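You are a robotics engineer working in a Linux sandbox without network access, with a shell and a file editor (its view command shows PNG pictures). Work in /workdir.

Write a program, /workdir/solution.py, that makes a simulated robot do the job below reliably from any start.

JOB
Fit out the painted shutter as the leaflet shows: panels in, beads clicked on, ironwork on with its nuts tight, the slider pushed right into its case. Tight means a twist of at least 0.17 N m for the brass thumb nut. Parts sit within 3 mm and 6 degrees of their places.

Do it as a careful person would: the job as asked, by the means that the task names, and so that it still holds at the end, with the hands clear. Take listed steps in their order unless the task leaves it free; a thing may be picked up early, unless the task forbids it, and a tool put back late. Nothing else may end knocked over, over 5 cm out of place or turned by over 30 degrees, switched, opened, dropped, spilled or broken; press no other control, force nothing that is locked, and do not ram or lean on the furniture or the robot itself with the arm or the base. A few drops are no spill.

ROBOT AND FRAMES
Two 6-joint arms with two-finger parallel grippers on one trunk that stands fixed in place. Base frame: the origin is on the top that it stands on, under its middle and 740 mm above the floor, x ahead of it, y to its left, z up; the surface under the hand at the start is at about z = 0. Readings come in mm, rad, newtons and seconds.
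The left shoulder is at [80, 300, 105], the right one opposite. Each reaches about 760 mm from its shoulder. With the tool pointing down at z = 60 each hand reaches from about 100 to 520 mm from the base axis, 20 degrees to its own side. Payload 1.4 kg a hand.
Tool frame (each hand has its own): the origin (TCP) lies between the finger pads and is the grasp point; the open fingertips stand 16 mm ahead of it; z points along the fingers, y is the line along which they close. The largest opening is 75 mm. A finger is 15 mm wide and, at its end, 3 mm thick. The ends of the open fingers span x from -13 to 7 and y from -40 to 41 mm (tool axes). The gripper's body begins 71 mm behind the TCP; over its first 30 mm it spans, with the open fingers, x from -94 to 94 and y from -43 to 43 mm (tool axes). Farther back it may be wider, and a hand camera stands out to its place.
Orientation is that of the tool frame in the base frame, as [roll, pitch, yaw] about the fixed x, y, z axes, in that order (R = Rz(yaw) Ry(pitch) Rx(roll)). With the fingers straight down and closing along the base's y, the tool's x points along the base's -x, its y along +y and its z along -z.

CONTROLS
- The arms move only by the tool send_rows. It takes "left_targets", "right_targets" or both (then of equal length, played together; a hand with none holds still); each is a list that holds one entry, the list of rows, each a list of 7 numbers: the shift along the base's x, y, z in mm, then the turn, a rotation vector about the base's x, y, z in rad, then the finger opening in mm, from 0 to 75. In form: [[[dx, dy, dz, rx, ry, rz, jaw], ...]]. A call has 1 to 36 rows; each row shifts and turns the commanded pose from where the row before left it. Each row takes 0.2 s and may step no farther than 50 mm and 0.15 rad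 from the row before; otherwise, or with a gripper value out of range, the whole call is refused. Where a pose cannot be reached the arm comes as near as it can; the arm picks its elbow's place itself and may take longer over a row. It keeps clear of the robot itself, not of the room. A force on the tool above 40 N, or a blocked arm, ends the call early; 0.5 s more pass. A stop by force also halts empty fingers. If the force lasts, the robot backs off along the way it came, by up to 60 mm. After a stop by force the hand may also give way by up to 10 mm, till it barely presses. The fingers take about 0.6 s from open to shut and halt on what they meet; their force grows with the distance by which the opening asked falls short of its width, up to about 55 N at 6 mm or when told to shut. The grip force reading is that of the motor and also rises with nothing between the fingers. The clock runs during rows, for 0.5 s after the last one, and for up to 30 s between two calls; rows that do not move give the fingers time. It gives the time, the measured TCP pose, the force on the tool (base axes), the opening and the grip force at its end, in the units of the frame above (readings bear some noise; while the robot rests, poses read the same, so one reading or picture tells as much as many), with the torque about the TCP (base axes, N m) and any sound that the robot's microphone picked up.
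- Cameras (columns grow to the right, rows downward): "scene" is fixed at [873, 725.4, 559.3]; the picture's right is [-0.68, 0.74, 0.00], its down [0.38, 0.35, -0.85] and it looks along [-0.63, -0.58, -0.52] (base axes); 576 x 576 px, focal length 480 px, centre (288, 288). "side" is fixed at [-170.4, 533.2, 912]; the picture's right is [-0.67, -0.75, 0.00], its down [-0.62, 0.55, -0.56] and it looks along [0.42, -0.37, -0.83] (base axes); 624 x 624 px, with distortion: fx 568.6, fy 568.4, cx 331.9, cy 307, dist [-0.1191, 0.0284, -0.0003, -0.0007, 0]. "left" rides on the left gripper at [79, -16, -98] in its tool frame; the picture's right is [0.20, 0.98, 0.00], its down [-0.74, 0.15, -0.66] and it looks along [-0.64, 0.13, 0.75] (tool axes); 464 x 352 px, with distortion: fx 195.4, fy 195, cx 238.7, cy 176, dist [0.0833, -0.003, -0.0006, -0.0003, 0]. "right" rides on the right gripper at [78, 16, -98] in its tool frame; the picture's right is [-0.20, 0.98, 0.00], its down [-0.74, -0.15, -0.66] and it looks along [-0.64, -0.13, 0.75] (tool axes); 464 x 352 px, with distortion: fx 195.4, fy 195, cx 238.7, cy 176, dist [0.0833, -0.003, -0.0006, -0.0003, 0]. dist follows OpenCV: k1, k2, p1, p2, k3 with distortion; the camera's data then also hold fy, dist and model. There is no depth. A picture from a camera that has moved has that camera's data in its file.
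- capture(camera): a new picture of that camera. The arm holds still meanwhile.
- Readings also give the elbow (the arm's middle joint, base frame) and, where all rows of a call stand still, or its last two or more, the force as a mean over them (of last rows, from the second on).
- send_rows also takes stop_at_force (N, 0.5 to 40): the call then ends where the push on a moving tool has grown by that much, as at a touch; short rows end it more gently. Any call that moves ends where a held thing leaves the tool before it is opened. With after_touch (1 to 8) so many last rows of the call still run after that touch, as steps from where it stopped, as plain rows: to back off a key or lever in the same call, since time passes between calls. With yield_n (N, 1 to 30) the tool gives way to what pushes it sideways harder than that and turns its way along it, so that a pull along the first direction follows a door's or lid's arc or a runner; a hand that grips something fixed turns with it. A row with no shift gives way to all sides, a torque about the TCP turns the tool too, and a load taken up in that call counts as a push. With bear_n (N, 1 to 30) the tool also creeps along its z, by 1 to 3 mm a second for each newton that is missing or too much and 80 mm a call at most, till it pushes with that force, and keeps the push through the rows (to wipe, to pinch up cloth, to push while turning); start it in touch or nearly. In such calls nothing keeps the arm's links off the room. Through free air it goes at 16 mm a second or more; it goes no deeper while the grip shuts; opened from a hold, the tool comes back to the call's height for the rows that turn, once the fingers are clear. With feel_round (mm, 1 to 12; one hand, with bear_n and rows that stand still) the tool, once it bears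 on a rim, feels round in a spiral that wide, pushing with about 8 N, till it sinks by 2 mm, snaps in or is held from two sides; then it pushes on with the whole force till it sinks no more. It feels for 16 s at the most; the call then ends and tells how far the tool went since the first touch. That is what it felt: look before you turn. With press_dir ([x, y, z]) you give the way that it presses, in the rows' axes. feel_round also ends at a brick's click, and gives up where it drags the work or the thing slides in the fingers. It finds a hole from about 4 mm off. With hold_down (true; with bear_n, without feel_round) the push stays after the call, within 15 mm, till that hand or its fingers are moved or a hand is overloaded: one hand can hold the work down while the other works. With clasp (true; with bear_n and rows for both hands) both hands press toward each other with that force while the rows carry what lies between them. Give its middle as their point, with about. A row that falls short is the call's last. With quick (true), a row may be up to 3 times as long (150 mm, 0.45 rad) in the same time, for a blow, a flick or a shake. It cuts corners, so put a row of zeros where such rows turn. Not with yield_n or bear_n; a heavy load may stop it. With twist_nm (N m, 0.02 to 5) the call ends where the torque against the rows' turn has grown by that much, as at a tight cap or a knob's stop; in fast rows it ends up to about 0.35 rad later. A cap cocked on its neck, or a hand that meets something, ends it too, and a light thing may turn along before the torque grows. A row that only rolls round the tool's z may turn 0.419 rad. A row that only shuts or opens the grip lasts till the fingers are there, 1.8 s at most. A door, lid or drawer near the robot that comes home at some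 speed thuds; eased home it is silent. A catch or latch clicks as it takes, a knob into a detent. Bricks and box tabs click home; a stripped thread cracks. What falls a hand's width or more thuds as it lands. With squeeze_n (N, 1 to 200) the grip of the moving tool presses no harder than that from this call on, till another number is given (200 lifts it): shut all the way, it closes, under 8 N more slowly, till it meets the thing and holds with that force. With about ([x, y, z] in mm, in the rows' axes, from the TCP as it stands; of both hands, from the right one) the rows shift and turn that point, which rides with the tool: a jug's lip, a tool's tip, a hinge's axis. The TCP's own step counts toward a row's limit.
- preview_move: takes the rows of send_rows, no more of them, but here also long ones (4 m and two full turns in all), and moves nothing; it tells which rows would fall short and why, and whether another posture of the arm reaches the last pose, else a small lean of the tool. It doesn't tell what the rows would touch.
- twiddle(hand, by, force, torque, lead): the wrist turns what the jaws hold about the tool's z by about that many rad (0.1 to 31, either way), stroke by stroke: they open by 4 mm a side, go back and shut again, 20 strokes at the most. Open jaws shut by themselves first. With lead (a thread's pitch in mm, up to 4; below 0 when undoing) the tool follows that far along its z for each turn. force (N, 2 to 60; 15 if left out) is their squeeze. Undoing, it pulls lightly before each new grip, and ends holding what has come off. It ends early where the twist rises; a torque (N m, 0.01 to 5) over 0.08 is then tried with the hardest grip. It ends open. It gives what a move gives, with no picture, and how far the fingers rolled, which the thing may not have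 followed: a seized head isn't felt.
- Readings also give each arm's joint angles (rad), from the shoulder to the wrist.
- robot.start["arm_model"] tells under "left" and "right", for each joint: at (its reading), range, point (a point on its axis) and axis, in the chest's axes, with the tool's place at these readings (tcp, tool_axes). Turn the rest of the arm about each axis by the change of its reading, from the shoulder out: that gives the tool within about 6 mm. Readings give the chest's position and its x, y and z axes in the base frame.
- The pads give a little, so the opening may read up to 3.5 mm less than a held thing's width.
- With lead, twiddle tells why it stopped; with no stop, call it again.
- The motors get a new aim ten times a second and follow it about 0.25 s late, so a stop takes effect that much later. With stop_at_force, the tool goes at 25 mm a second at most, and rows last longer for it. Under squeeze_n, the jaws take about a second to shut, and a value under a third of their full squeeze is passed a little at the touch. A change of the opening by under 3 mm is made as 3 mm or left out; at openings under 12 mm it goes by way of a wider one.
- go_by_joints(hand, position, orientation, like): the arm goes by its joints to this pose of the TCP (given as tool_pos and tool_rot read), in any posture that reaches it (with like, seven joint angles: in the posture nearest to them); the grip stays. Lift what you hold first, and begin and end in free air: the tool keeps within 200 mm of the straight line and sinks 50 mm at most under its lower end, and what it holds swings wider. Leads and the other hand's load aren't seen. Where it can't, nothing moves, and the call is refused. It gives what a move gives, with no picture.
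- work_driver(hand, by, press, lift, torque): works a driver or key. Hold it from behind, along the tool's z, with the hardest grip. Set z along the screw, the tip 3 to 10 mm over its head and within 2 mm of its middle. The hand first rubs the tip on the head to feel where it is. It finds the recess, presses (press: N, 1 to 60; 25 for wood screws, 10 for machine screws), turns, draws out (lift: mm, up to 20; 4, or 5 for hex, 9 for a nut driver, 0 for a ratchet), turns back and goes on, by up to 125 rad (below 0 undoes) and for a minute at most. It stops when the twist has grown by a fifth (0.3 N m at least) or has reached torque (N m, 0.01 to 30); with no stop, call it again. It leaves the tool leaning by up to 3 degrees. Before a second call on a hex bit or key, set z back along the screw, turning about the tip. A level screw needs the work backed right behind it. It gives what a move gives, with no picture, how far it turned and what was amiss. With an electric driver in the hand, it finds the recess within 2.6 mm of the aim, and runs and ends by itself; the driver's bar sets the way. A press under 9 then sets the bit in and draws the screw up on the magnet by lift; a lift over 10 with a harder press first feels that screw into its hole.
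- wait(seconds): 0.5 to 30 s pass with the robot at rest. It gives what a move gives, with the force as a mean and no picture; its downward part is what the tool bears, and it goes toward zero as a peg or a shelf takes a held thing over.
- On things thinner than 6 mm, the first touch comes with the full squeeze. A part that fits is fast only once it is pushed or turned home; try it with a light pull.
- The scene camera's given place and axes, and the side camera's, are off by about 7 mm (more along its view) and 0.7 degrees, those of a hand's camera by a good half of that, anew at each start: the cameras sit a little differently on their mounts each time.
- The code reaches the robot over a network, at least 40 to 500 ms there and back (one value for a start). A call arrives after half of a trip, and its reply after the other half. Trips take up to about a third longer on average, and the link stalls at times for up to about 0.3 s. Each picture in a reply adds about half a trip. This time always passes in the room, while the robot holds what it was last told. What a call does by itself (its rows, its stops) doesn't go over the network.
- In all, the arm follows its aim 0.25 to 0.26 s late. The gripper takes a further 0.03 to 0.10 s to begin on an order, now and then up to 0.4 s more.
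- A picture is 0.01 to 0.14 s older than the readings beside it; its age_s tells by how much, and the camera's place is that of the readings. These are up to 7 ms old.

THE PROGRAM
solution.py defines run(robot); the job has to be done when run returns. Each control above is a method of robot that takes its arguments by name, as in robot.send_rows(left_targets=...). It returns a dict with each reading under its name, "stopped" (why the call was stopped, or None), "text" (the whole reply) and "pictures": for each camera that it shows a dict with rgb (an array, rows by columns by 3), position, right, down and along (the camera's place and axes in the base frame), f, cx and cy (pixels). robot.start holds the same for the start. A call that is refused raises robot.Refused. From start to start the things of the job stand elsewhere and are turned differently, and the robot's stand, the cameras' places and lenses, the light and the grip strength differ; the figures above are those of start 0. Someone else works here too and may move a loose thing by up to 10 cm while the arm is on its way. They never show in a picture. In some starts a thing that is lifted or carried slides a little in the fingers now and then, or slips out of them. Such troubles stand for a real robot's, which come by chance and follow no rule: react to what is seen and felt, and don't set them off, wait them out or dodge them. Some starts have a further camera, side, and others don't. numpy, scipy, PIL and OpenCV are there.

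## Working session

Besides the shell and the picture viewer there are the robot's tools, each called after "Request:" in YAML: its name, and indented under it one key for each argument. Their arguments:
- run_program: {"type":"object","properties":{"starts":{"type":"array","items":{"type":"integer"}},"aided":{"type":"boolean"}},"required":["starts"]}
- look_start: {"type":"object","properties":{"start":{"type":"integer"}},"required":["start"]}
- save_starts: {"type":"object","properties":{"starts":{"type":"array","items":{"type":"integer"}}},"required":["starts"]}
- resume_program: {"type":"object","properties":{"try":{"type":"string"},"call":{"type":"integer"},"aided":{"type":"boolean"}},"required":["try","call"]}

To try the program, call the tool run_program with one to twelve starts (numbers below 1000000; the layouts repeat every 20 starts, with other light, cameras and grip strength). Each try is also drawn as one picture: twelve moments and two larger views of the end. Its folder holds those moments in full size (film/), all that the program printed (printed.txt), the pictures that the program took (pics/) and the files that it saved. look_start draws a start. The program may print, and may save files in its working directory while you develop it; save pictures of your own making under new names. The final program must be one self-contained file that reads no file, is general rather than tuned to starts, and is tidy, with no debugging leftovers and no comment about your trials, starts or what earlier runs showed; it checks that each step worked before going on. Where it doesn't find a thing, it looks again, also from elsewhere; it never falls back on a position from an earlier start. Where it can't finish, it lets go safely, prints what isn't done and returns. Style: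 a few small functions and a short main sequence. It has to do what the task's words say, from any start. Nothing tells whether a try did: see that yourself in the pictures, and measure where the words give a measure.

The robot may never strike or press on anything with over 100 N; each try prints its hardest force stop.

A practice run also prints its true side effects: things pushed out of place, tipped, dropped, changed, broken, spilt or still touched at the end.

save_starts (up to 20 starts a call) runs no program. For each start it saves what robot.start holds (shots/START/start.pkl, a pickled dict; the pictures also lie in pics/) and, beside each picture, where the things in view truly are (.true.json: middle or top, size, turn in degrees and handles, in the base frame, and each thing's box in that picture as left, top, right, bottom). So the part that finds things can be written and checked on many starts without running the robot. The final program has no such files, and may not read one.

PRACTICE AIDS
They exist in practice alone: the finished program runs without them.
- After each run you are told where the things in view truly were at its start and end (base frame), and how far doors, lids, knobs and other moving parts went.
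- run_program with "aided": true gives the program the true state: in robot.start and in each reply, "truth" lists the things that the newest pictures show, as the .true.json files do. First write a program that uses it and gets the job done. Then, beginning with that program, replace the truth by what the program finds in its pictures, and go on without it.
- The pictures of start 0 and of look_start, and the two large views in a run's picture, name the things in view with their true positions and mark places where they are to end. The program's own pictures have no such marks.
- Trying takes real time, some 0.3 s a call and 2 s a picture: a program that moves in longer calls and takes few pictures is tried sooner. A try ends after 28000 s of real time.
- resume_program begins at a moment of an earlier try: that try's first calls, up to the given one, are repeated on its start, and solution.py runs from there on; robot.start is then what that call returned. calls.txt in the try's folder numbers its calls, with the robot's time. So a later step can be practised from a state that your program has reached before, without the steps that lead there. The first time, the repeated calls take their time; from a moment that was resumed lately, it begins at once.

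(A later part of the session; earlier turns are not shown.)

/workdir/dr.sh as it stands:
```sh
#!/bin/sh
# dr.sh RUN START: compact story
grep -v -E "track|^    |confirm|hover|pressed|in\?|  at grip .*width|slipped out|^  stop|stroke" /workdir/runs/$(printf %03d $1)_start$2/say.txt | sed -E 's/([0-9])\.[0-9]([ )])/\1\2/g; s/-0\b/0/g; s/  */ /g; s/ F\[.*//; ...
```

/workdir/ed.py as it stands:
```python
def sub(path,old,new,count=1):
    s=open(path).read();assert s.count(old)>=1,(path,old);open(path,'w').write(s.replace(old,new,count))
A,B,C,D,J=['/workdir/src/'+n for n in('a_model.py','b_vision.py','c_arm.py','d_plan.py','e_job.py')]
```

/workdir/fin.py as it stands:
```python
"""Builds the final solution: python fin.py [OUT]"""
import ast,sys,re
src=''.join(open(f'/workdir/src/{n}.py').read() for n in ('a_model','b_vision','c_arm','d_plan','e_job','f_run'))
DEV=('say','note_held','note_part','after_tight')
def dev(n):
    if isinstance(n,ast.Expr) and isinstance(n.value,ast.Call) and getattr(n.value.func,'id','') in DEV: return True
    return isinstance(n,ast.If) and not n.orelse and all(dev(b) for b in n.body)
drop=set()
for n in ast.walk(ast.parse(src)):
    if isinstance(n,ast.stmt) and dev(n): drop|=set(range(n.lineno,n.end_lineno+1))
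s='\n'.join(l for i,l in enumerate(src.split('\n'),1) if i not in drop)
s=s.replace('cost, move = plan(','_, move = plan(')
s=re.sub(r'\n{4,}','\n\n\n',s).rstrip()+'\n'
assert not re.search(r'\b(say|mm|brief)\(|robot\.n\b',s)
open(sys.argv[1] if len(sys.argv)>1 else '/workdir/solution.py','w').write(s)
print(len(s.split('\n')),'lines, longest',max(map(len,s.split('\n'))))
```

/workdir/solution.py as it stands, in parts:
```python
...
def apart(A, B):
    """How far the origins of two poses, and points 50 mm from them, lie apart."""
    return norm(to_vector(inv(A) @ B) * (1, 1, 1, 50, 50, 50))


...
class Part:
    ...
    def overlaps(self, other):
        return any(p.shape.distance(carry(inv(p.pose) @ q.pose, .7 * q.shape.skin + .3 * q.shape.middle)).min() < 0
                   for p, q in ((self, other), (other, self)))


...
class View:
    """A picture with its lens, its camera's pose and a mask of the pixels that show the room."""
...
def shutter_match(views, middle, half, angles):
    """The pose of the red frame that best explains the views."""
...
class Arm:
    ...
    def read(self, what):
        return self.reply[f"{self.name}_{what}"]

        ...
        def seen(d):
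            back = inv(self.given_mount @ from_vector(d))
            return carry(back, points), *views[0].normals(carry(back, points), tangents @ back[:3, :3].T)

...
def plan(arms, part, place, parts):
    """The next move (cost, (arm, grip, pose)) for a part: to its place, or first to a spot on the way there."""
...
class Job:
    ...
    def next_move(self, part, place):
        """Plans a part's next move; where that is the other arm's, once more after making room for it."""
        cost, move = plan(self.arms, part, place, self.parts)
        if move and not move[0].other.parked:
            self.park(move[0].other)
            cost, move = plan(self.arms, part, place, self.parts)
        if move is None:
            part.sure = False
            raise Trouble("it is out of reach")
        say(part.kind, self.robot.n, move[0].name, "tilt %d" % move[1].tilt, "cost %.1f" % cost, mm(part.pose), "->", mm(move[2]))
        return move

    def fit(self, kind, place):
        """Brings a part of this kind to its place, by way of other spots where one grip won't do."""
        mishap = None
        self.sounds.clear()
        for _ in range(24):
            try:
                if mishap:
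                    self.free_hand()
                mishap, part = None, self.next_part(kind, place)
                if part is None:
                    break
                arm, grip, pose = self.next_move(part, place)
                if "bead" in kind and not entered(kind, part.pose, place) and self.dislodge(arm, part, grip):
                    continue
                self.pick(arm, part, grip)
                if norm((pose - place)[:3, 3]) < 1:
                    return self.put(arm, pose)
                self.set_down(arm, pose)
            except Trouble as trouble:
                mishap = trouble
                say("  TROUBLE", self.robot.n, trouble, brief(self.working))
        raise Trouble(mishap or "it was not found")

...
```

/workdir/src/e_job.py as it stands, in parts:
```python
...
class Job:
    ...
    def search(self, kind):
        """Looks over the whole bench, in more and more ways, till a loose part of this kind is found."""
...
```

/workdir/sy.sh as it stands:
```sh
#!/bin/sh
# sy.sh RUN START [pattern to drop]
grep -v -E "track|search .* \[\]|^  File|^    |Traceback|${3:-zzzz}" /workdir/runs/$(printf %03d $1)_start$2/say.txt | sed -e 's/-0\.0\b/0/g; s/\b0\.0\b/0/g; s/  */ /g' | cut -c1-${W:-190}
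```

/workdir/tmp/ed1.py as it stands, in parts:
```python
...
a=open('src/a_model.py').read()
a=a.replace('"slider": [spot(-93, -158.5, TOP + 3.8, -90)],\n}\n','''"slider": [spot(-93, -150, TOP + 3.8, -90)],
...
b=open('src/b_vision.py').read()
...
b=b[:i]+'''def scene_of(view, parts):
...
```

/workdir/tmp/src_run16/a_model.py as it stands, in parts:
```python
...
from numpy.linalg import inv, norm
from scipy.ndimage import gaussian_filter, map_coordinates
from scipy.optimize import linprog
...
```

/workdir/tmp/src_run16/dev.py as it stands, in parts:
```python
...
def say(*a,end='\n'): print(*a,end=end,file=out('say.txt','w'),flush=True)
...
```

```bash
cd /workdir && cp -r src tmp/src_run23; W=135 ./dr.sh 23 75 | sed -n '/^hinge/,$p' | grep -v -E "^ ok|mistrust" | head -75; echo; W=135 ./dr.sh 23 96 | grep -B4 -A4 "out of r"
```

```text
hinge 583 left tilt 20 cost 0 (175 289 8 0 0 -169) -> (103 -125 36 0 0 -90)
 SLID (-1 0 0 0 0 0) 0.49 0.77
hinge 616 left tilt -10 cost 0 (156 395 9 0 0 -90) -> (103 125 36 0 0 -90)
case 643 left tilt 30 cost 1 (185 -103 8 0 0 -90) -> (-93 -114 36 0 0 -90)
 TROUBLE 645 it lies otherwise than it seemed
 locate 0.85 652 case 3 (202 -129 8 0 0 -90)
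case 653 right tilt 35 cost 1 (202 -129 8 0 0 -90) -> (-93 -114 36 0 0 -90)
handle 689 left tilt 0 cost 0 (185 105 9 0 0 89) -> (-93 95 36 0 0 -90)
 SLID (0 0 4 0 0 0) 0.36 0.61
nut 732 right tilt 0 cost 4 (-104 -367 9 0 0 0) -> (-90 -240 9 0 0 0)
 down
nut 749 left tilt 10 cost 1 (-90 -239 9 0 0 0) -> (88 125 39 0 0 140)
nut 828 right tilt 10 cost 1 (8 -404 9 0 0 0) -> (88 -125 39 0 0 40)
nut 905 right tilt 0 cost 7 (88 -417 9 0 0 0) -> (-90 -240 9 0 0 0)
 down
nut 923 left tilt -20 cost 7 (-89 -239 9 0 0 0) -> (-93 175 39 0 0 -100)
 TROUBLE 927 it lies otherwise than it seemed
 locate 0.81 936 nut 3 (-88 -239 8 -1 0 -1)
nut 937 left tilt -10 cost 8 (-88 -239 8 -1 0 -1) -> (-93 175 39 0 0 -120)
 locate 0.80 957 nut 3 (-87 -240 8 0 0 -1)
nut 958 left tilt -10 cost 8 (-87 -240 8 0 0 -1) -> (-93 175 39 0 0 60)
nut 1091 right tilt 20 cost 2 (26 -447 9 0 0 0) -> (-93 15 39 0 0 60)
 TROUBLE 1151 it does not sit fast in its place
 locate 0.70 1159 nut 3 (-93 14 40 -1 0 3)
nut 1159 left tilt 10 cost 1 (-93 14 40 -1 0 3) -> (-93 15 39 0 0 0)
nut 1181 right tilt 10 cost 1 (160 -412 9 0 0 0) -> (-93 -45 39 0 0 60)
 locate 0.86 1198 nut 3 (127 -250 8 0 -1 0)
nut 1198 right tilt 10 cost 1 (127 -250 8 0 -1 0) -> (-93 -45 39 0 0 40)
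slider 1290 right tilt 0 cost 0 (184 -316 8 0 0 -90) -> (-93 -150 40 0 0 -90)
calls 1324 previews 738 cpu 397 waited 3393 wall 4144 sim 3034 MB 161

 mistrust 0.40 0.31 0.30 [0 0 0.1]
 ok 63 0.66
 mistrust 0.55 0.52 0.58 [0. 0. 0.1]
 locate 0.61 69 panel 3 (30 486 16 114 134 -6)
 TROUBLE 69 it is out of reach
 mistrust 0.54 0.46 0.45 [ 0 0 0. ]
 locate 0.56 76 panel 3 (30 487 3 -3 4 99)
panel 76 left tilt 15 cost 0 (30 487 3 -3 4 99) -> (0 -85 26 0 0 -90)
 ok 104 0.70
```

```bash
cd /workdir && W=175 ./sy.sh 23 75 "mistrust|confirm|hover|pressed" | sed -n '/^nut 923/,/^slider/p' | sed -E 's/(\[[0-9]+\])+/[..]/g' | head -60; W=135 ./dr.sh 23 75 | sed -n '1,/^hinge/p' | grep -v -E "^ ok|mistrust" | sed -n '8,50p'
```

```text
nut 923 left tilt -20 cost 7.9 (-89.3 -239.3 9.0 0 0 0) -> (-93.0 175.0 39.7 0 0 -100.0)
 TROUBLE 927 it lies otherwise than it seemed F[-0.1 0.9 0.2] w36.0 
 locate 0.81 936 nut 3 0.80 0.02 0.03 0.81 (-88.1 -239.0 8.2 -1.1 -0.1 -1.0)
nut 937 left tilt -10 cost 8.8 (-88.1 -239.0 8.2 -1.1 -0.1 -1.0) -> (-93.0 175.0 39.7 0 0 -120.0)
 at grip (0.1 0.5 -0.1 0 0.2 -0.1) width 22.4 (0.1 1.4 -1.4 -0.1 0.1 -0.2)
 at grip (0.1 0.2 0.4 0.1 0.2 0) width 22.4 (-0.1 2.1 -1.2 -0.2 0.1 0)
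 TROUBLE 949 it slipped out of the fingers F[ 0.3 -0.4 -0.6] w0.0 row 2: the held thing left the tool
 locate 0.80 957 nut 3 0.80 0.01 0.01 0.80 (-87.9 -240.2 8.4 -0.1 -0.2 -1.0)
nut 958 left tilt -10 cost 8.8 (-87.9 -240.2 8.4 -0.1 -0.2 -1.0) -> (-93.0 175.0 39.7 0 0 60.0)
 at grip (-0.3 -0.5 -0.2 0.2 -0.1 0) width 22.4 (-1.1 -0.9 0.2 -0.2 0 0)
 in? 979 (0.5 0.4 5.5 -0.2 0.1 0.3) F[ 2.2 5.2 12.1] w22.1 
 stroke 8 1 [..]
 stop 39 -0.03 (0.9 0.8 0.5 -0.1 0.2 -1.3) F[0.7 1.2 1.1] w22.8 row 5: the torque grew by the amount asked [..]-0.02 0.02 0.06 0.00 [..]
 stop 45 -0.22 (-0.1 0.6 -0.1 0.4 0.1 -2.7) F[ 1.1 -1.8 0.3] w22.4 row 5: the torque grew by the amount asked [..]0.06 0.11 0.10 0.31 0.25 strokes 45 True {''}
 result 1090 0.65 1.00 (0.4 0.5 0 0 0 0)
nut 1091 right tilt 20 cost 2.3 (26.1 -447.6 9.0 0 0 -0.1) -> (-93.0 15.0 39.7 0 0 60.0)
 at grip (0.8 -0.3 0 0.1 -0.1 -0.5) width 22.8 (0.6 -0.3 0.5 0 0 -0.6)
 in? 1116 (0 0.9 6.4 0.1 -0.1 0.2) F[ 0.7 0.8 10.6] w22.4 
 stroke 23 2 [..]ASTRAY (-16.6 -0.5 1.6 0.6 -4.8 1.7) F[0.1 0. 0.5] w0.3 row 9: the held thing left the tool
strokes 14 False {''}
 TROUBLE 1151 it does not sit fast in its place F[-1.1 -0.7 0.3] w74.9 
 locate 0.70 1159 nut 3 0.70 0.25 (-93.1 14.8 40.3 -1.5 -0.7 3.1)
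nut 1159 left tilt 10 cost 1.4 (-93.1 14.8 40.3 -1.5 -0.7 3.1) -> (-93.0 15.0 39.7 0 0 0)
 at grip (-0.6 0.5 -0.2 -0.1 -0.1 -0.3) width 22.4 (-1.1 0.4 0.4 -0.1 -0.1 -0.1)
 in? 1166 (-0.5 0.3 0.6 -1.4 -0.6 1.9) F[ 0. -1.4 -0.1] w22.4 
 stroke 33 2 
 stop 0 0.19 (0.8 0.5 0.8 -0.4 -0.2 -2.2) F[-1. 1.2 -0.2] w22.8 [..]0.11 0.34 0.40 strokes 0 True {''}
 result 1180 0.81 1.00 (-0.1 0.3 0.1 0 0 0)
nut 1181 right tilt 10 cost 1.4 (160.7 -412.8 9.0 0 0 0.1) -> (-93.0 -45.0 39.7 0 0 60.0)
 at grip (-0.8 0.4 -0.3 -0.3 0 0.1) width 22.4 (0 0 -0.4 -0.2 0 0.2)
 TROUBLE 1191 it slipped out of the fingers F[-1. -1.2 -0.7] w0.0 row 8: the held thing left the tool
 locate 0.86 1198 nut 3 0.86 0.25 0.21 0.00 (127.6 -250.7 8.8 -0.5 -1.5 0.8)
nut 1198 right tilt 10 cost 1.4 (127.6 -250.7 8.8 -0.5 -1.5 0.8) -> (-93.0 -45.0 39.7 0 0 40.0)
 at grip (0.3 0.1 0.9 -0.1 0 0.1) width 22.4 (0.7 0.1 -0.3 0.2 0 0.1)
 at grip (0.7 0.2 -0.1 0.2 0 0.1) width 22.4 (0.7 -0.1 -0.5 0.2 0 0.1)
 in? 1225 (-1.6 -0.5 9.8 -0.1 -0.1 -0.2) F[ 0.3 0. 10.5] w22.4 
 in? 1226 (-2.3 -0.4 10.4 0.6 -1.2 -0.9) F[1.4 1. 9.1] w22.4 went since the first touch: [0, -0.4, -0.1]
 in? 1228 (-0.7 -1.5 10.0 -0.1 -0.8 0.2) F[ 0.4 0.1 11.8] w22.4 
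 in? 1243 (-0.7 1.4 6.1 0.5 -0.2 -0.1) F[ 0.6 -1.7 8. ] w22.4 
 stroke 32 2 [..]
 stop 2 -0.02 (1.1 -1.4 0.2 -0.3 0.1 -3.3) F[-2.1 -1.1 -0.7] w22.8 row 12: the torque grew by the amount asked [..]0.03 -0.02 0.00 0.01 [..]
 stop 11 -0.17 (-0.2 -0.2 -0.1 0.9 0 3.1) F[-0.1 0.4 3. ] w22.4 row 5: the torque grew by the amount asked [..]0.12 0.09 0.07 0.18 0.12 0.19 0.29 0.34 strokes 11 True {''}
 result 1290 0.62 1.00 (-0.6 0.9 0.1 0 0 0)
slider 1290 right tilt 0 cost 0 (184.9 -316.9 8.9 0 0 -90.0) -> (-93.0 -150.0 40.5 0 0 -90.0)
 locate 0.83 136 long bead 3 (-80 55 45 65 69 72)
long bead 136 left tilt 0 cost 3 (-66 56 46 -69 -73 69) -> (-3 360 13 -23 23 -87)
 down
 locate 0.80 161 long bead 3 (-2 360 8 -1 -1 89)
long bead 161 left tilt 0 cost 0 (-2 360 8 1 -1 -90) -> (-50 85 36 0 0 90)
 locate 0.86 177 long bead 3 (-41 101 40 16 16 90)
long bead 177 left tilt 10 cost 3 (-41 101 40 16 16 90) -> (-50 85 36 0 0 90)
 at grip (1 0 -13 -1 0 0) TROUBLE 185 the hand does not get to it
 locate 0.84 192 long bead 3 (-41 101 40 15 16 90)
long bead 192 left tilt -10 cost 3 (-41 101 40 15 16 90) -> (-50 85 36 0 0 90)
 at grip (3 2 -11 0 1 0) TROUBLE 198 the hand does not get to it
 locate 0.83 205 long bead 3 (-41 101 40 15 16 90)
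long bead 205 left tilt -5 cost 4 (-41 101 40 15 16 90) -> (-50 85 36 0 0 90)
 at grip (0 0 -13 0 0 0) TROUBLE 211 the hand does not get to it
 locate 0.84 218 long bead 3 (-41 101 40 15 16 90)
long bead 218 left tilt 25 cost 4 (-41 101 40 15 16 90) -> (-50 85 36 0 0 90)
 at grip (0 -1 -15 0 0 0) TROUBLE 226 the hand does not get to it
 locate 0.83 233 long bead 3 (-41 101 40 15 16 90)
long bead 233 left tilt -15 cost 4 (-41 101 40 15 16 90) -> (90 40 36 0 0 90)
 down
 TROUBLE 249 it cannot be set down there
 down
long bead 259 left tilt 0 cost 0 (89 -1 36 0 0 89) -> (-50 85 36 0 0 90)
 SLID (1 0 -1 0 -1 0) 0.47 0.74
 TROUBLE 324 it does not go in
 down
 locate 0.87 340 long bead 3 (90 0 37 -2 -1 89)
long bead 340 left tilt 0 cost 7 (90 0 50 126 125 2) -> (84 0 51 90 90 52)
 down
 locate 0.83 363 long bead 3 (78 0 45 65 67 72)
long bead 363 left tilt 0 cost 3 (78 0 45 65 67 72) -> (86 0 41 23 23 87)
 down
 locate 0.87 389 long bead 3 (88 -1 37 -1 -1 89)
long bead 389 left tilt 0 cost 0 (88 -1 37 -1 -1 89) -> (-50 85 36 0 0 -90)
 SLID (0 0 -1 0 0 0) 0.59 0.75
long bead 415 right tilt 10 cost 0 (21 -305 8 0 0 89) -> (50 -85 36 0 0 90)
long bead 448 right tilt 0 cost 0 (117 -305 9 0 0 89) -> (-50 -85 36 0 0 90)
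 SLID (-1 0 -1 0 0 0) 0.32 0.69
short bead 479 left tilt 0 cost 0 (34 243 9 0 0 0) -> (0 -145 36 0 0 0)
short bead 505 left tilt -10 cost 0 (-87 243 8 0 0 0) -> (0 -25 36 0 0 0)
short bead 530 left tilt 0 cost 0 (-87 290 8 0 0 0) -> (0 25 36 0 0 0)
short bead 557 left tilt 0 cost 0 (-50 531 0 0 0 135) -> (0 145 36 0 0 0)
hinge 583 left tilt 20 cost 0 (175 289 8 0 0 -169) -> (103 -125 36 0 0 -90)
```

```bash
cd /workdir && python - <<'E'
import re,glob,numpy as np
free=[];tight=[];snd=set()
for f in glob.glob('runs/01[46]_*/say.txt')+glob.glob('runs/023_*/say.txt'):
    tilt=None
    for l in open(f):
        m=re.match(r'nut \d+ \w+ tilt (-?\d+)',l)
        if m: tilt=int(m[1])
        if l.startswith('  stop'):
            m=re.search(r'\]((?:-?\d\.\d\d )+)(strokes \d+ (\w+) (.*))?',l)
            if not m: continue
            t=np.array(m[1].split(),float)
            (tight if m[3]=='True' else free).append((t,tilt,f[5:16]));snd.add(m[4])
print(len(free),len(tight),snd)
v=np.concatenate([t for t,_,_ in free if len(t)==4]);print('free',np.percentile(v,[0,1,10,50,90,99,100]))
for t,k,f in free:
    if len(t)>4:print('long free',k,f,t.max(),np.round(t.mean(),2),t[-4:])
print('len',np.bincount([len(t) for t,_,_ in tight]))
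print('last',np.percentile([t[-1] for t,_,_ in tight],[0,10,50,90,100]),'max',np.percentile([t.max() for t,_,_ in tight],[0,10,50,90,100]))
for t,k,f in tight[::5]:print(k,f,' '.join('%d'%(100*x) for x in t))
E
```

```text
180 112 {None, "{''}"}
free [-0.05 -0.04 -0.01  0.02  0.05  0.08  0.13]
len [ 0  0  0 53  3 12  6 12  8  8  6  2  1  0  1]
last [0.25 0.29 0.35 0.48 0.58] max [0.28 0.3  0.35 0.48 0.58]
10 016_start59 13 6 11 12 14 21 28 39
10 016_start44 17 40 44
10 014_start50 16 31 30
10 016_start52 12 24 26 20 14 14 12 9 17 27 36
30 016_start57 21 12 6 18 23 28 30
10 014_start45 14 19 17 18 22 21 26 28 30
10 014_start43 18 19 18 25 27 30
10 016_start58 11 11 17 16 21 20 28 26 26 31
10 016_start49 13 21 15 20 19 25 33
10 016_start41 12 14 18 18 21 21 22 31 27
10 016_start47 16 30 28
10 014_start51 15 36 52
10 016_start46 15 50 47
10 016_start48 10 8 14 16 23 28 22 26 27 30
10 014_start42 9 18 15 22 30 42
10 014_start55 14 35 48
10 016_start40 11 18 27 28
10 023_start94 14 21 15 13 14 19 22 28 38
20 023_start83 18 41 39
10 023_start82 24 42 47
10 023_start75 11 34 40
10 023_start93 17 39 44
10 023_start96 11 14 14 19 23 27 44
```

```bash
cd /workdir && python - <<'E'
from ed import *
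sub(J,'for _ in range(24):','for _ in range(32):')
sub(J,'''        cost, move = plan(self.arms, part, place, self.parts)
        if move and''','''        cost, move = plan(self.arms, part, place, self.parts)
        if move and''')
E
python fin.py && python - <<'E'
import ast,re,collections
s=open('/workdir/solution.py').read();t=ast.parse(s)
names=collections.Counter(re.findall(r'[A-Za-z_]\w*',re.sub(r'""".*?"""|#[^\n]*','',s,flags=re.S)))
print('once:',[n for n in {x.name for x in ast.walk(t) if isinstance(x,(ast.FunctionDef,ast.ClassDef))}|{x.id for x in ast.walk(t) if isinstance(x,ast.Name) and isinstance(x.ctx,ast.Store)}|{x.attr for x in ast.walk(t) if isinstance(x,ast.Attribute) and isinstance(x.ctx,ast.Store)}|{a.asname or a.name for x in ast.walk(t) if isinstance(x,(ast.Import,ast.ImportFrom)) for a in x.names} if names[n]<2])
for f in ast.walk(t):
    if isinstance(f,ast.FunctionDef):
        st={x.id for x in ast.walk(f) if isinstance(x,ast.Name) and isinstance(x.ctx,ast.Store)}|{a.arg for a in f.args.args};ld={x.id for x in ast.walk(f) if isinstance(x,ast.Name) and isinstance(x.ctx,ast.Load)}
        if st-ld-{'_','self'}:print(f.name,st-ld)
        if f.end_lineno-f.lineno>30:print('long',f.name,f.end_lineno-f.lineno)
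print([ (i,len(l)) for i,l in enumerate(s.split('\n'),1) if len(l)>126])
print(re.findall(r'(?i).*\b(?:trial|start \d|earlier|debug|todo|open\().*',s))
E
sed -n '/def dislodge/,/def release/p;/def next_move/,/def withdraw/p' solution.py
```

```text
1740 lines, longest 130
once: ['gaussian_filter']
[(1053, 128), (1438, 130), (1468, 127)]
['        trial = copy.copy(view)', '        trial.pose = expected @ from_vector(d)', '        yield trial.pose', '        yield inv(shutter_match([trial], (0, 0), 330, range(-14, 15, 2))) @ trial.pose']
    def dislodge(self, arm, bead, grip):
        """Shoves a bead off what it lies against, where that cramps the grip. Tells whether it did."""
        cramp = room_cost(arm, bead.pose @ grip.pose, grip.opening, self.others(bead))
        if cramp <= CRAMPED or abs(bead.pose[2, 0]) > .08:
            return False
        cost, way = shove(self.arms, bead, self.others(bead))
        if cost >= cramp:
            return False
        arm, tools, opening = way
        self.travel(arm, shift(0, 0, 45) @ tools[0], 75)
        self.look(arm)
        arm.grip(opening)
        arm.shunned.append(tools[0])
        bead.sure = False
        arm.settle(shift(0, 0, 16) @ tools[0], 1.2, 3, stop_at_force=15)
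        arm.settle(tools[0], 1.2, 3, stop_at_force=15)
        if apart(arm.tool(), tools[0]) < 6:
            arm.play([arm.aim(tool) for tool in tools[1:]], stop_at_force=10)
        self.rise(arm, 40)
        arm.grip(75)
        return True

    def release(self, arm):
    def next_move(self, part, place):
        """Plans a part's next move; where that is the other arm's, once more after making room for it."""
        _, move = plan(self.arms, part, place, self.parts)
        if move and not move[0].other.parked:
            self.park(move[0].other)
            _, move = plan(self.arms, part, place, self.parts)
        if move is None:
            part.sure = False
            raise Trouble("it is out of reach")
        return move

    def fit(self, kind, place):
        """Brings a part of this kind to its place, by way of other spots where one grip won't do."""
        mishap = None
        self.sounds.clear()
        for _ in range(32):
            try:
                if mishap:
                    self.free_hand()
                mishap, part = None, self.next_part(kind, place)
                if part is None:
                    break
                arm, grip, pose = self.next_move(part, place)
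                if "bead" in kind and not entered(kind, part.pose, place) and self.dislodge(arm, part, grip):
                    continue
                self.pick(arm, part, grip)
                if norm((pose - place)[:3, 3]) < 1:
                    return self.put(arm, pose)
                self.set_down(arm, pose)
            except Trouble as trouble:
                mishap = trouble
        raise Trouble(mishap or "it was not found")

    def withdraw(self):
```

```bash
cd /workdir && sed -n '1,280p' src/b_vision.py | grep -n -E '#|"""' | cut -c1-150; sed -n '/^def examine/,$p' src/b_vision.py | grep -E '#|"""' | cut -c1-150
```

```text
1:# ---------------------------------------------------------------- pictures
5:    """Colours in the terms of COLOURS."""
11:    """A picture with its lens, its camera's pose and a mask of the pixels that show the room."""
25:        """Where points, given in the camera's axes, are seen."""
33:        """Normals of edges in the picture, and the pixels that these edges move per mm along each axis."""
43:        """A copy that does not show what these parts have of a material."""
59:    """First hits of rays from the camera in a scene of (shape, pose in the camera's axes)."""
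72:    """Points with tangents, about 3 pixels apart, on the edges and hole rims that face the eye."""
94:    """Visible points of a shape's edges, in the camera's axes.
97:    """
113:    """Offset along each normal to the edge that best parts the expected materials, and its merit."""
140:    """Normal equations for a small move of a shape in the camera's axes; per flank, points that fit and all points."""
152:    """Turns a small move in T's own axes into one in the axes that T is given in."""
163:    """Refines a camera's pose by the edges of the shutter and of the fitted parts.
166:    """
177:    """Refines a part's pose by its edges and scores it. Its doubt is about its own origin, or about another pose."""
195:# ---------------------------------------------------------------- finding things
199:    """From 0 to 1: how much each colour looks like the material."""
209:    if material == STEEL:    # it mirrors the room, so it is known only by standing out
216:    """From 0 to 1: whether each colour may be the material in deep shade."""
222:    """Colours of a square of the level z from above, where they are seen, and the square's corner."""
231:    """Gains for red, green and blue that give the board its known colour."""
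239:    """+1 inside the plans of solids turned by an angle, -1 in a band around them, each summing to one."""
249:    """Peaks (score, x, y, degrees) of the match between top views and their solids, best first."""
259:    """The pose of the red frame that best explains the views."""
271:    """Poses that a camera may have, the more the greater the doubt, each also shifted to where the shutter is seen."""
    """The part that best fits the views, of those that lie about there in any of the ways that look much alike."""
    """A function that tells, for poses of a shape near a point, how much of its colour they cover in the views."""
    """The part, at any slant near a point, that best explains the views; found by many random climbs."""
        if k == 20:    # all go on from the best spots, each in its own turn
    """For each material of a part: how much the view from above looks like it, and the part's low solids of it."""
    """Loose parts of one kind that the view shows on or near a level square, best first."""
```

```bash
cd /workdir && grep -c gaussian_filter src/*.py t5*.py rp.py mock.py | grep -v :0; sed -i 's/from scipy.ndimage import gaussian_filter, map_coordinates/from scipy.ndimage import map_coordinates/' src/a_model.py; sed -i 's/\btrial\b/probe/g' src/b_vision.py; python fin.py; awk 'length>126' solution.py
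```

```text
src/a_model.py:1
1740 lines, longest 130
    """Grips on a bead's middle and near its ends. On its side or its back it is taken by the very fingertips, to be toppled."""
        shutter = shutter_match([View(pictures[c]) for c in ("scene", "side") if c in pictures], (350, 0), 600, range(-12, 13, 3))
        other_way = max([p.score for p in rivals if doubtful and p.overlaps(seen) and apart(p.pose, seen.pose) > 8], default=0)
```

```bash
cd /workdir && python - <<'E'
from ed import *
sub(D,"""Grips on a bead's middle and near its ends. On its side or its back it is taken by the very fingertips, to be toppled.""","""Grips on a bead's middle and near its ends; on its side or its back, by the very fingertips, to topple it.""")
sub(J,'''        shutter = shutter_match([View(pictures[c]) for c in ("scene", "side") if c in pictures], (350, 0), 600, range(-12, 13, 3))''','''        overviews = [View(pictures[camera]) for camera in ("scene", "side") if camera in pictures]
        shutter = shutter_match(overviews, (350, 0), 600, range(-12, 13, 3))''')
sub(J,'''        other_way = max([p.score for p in rivals if doubtful and p.overlaps(seen) and apart(p.pose, seen.pose) > 8], default=0)''','''        other_way = max([p.score for p in rivals if doubtful and p.overlaps(seen) and apart(p.pose, seen.pose) > 8],
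                        default=0)''')
E
python fin.py && python -c "import solution" && cp solution.py tmp/final_a.py && md5sum solution.py
```

```text
1742 lines, longest 126
f7da4573bfda49764cc71537ea1e7cbe  solution.py
```

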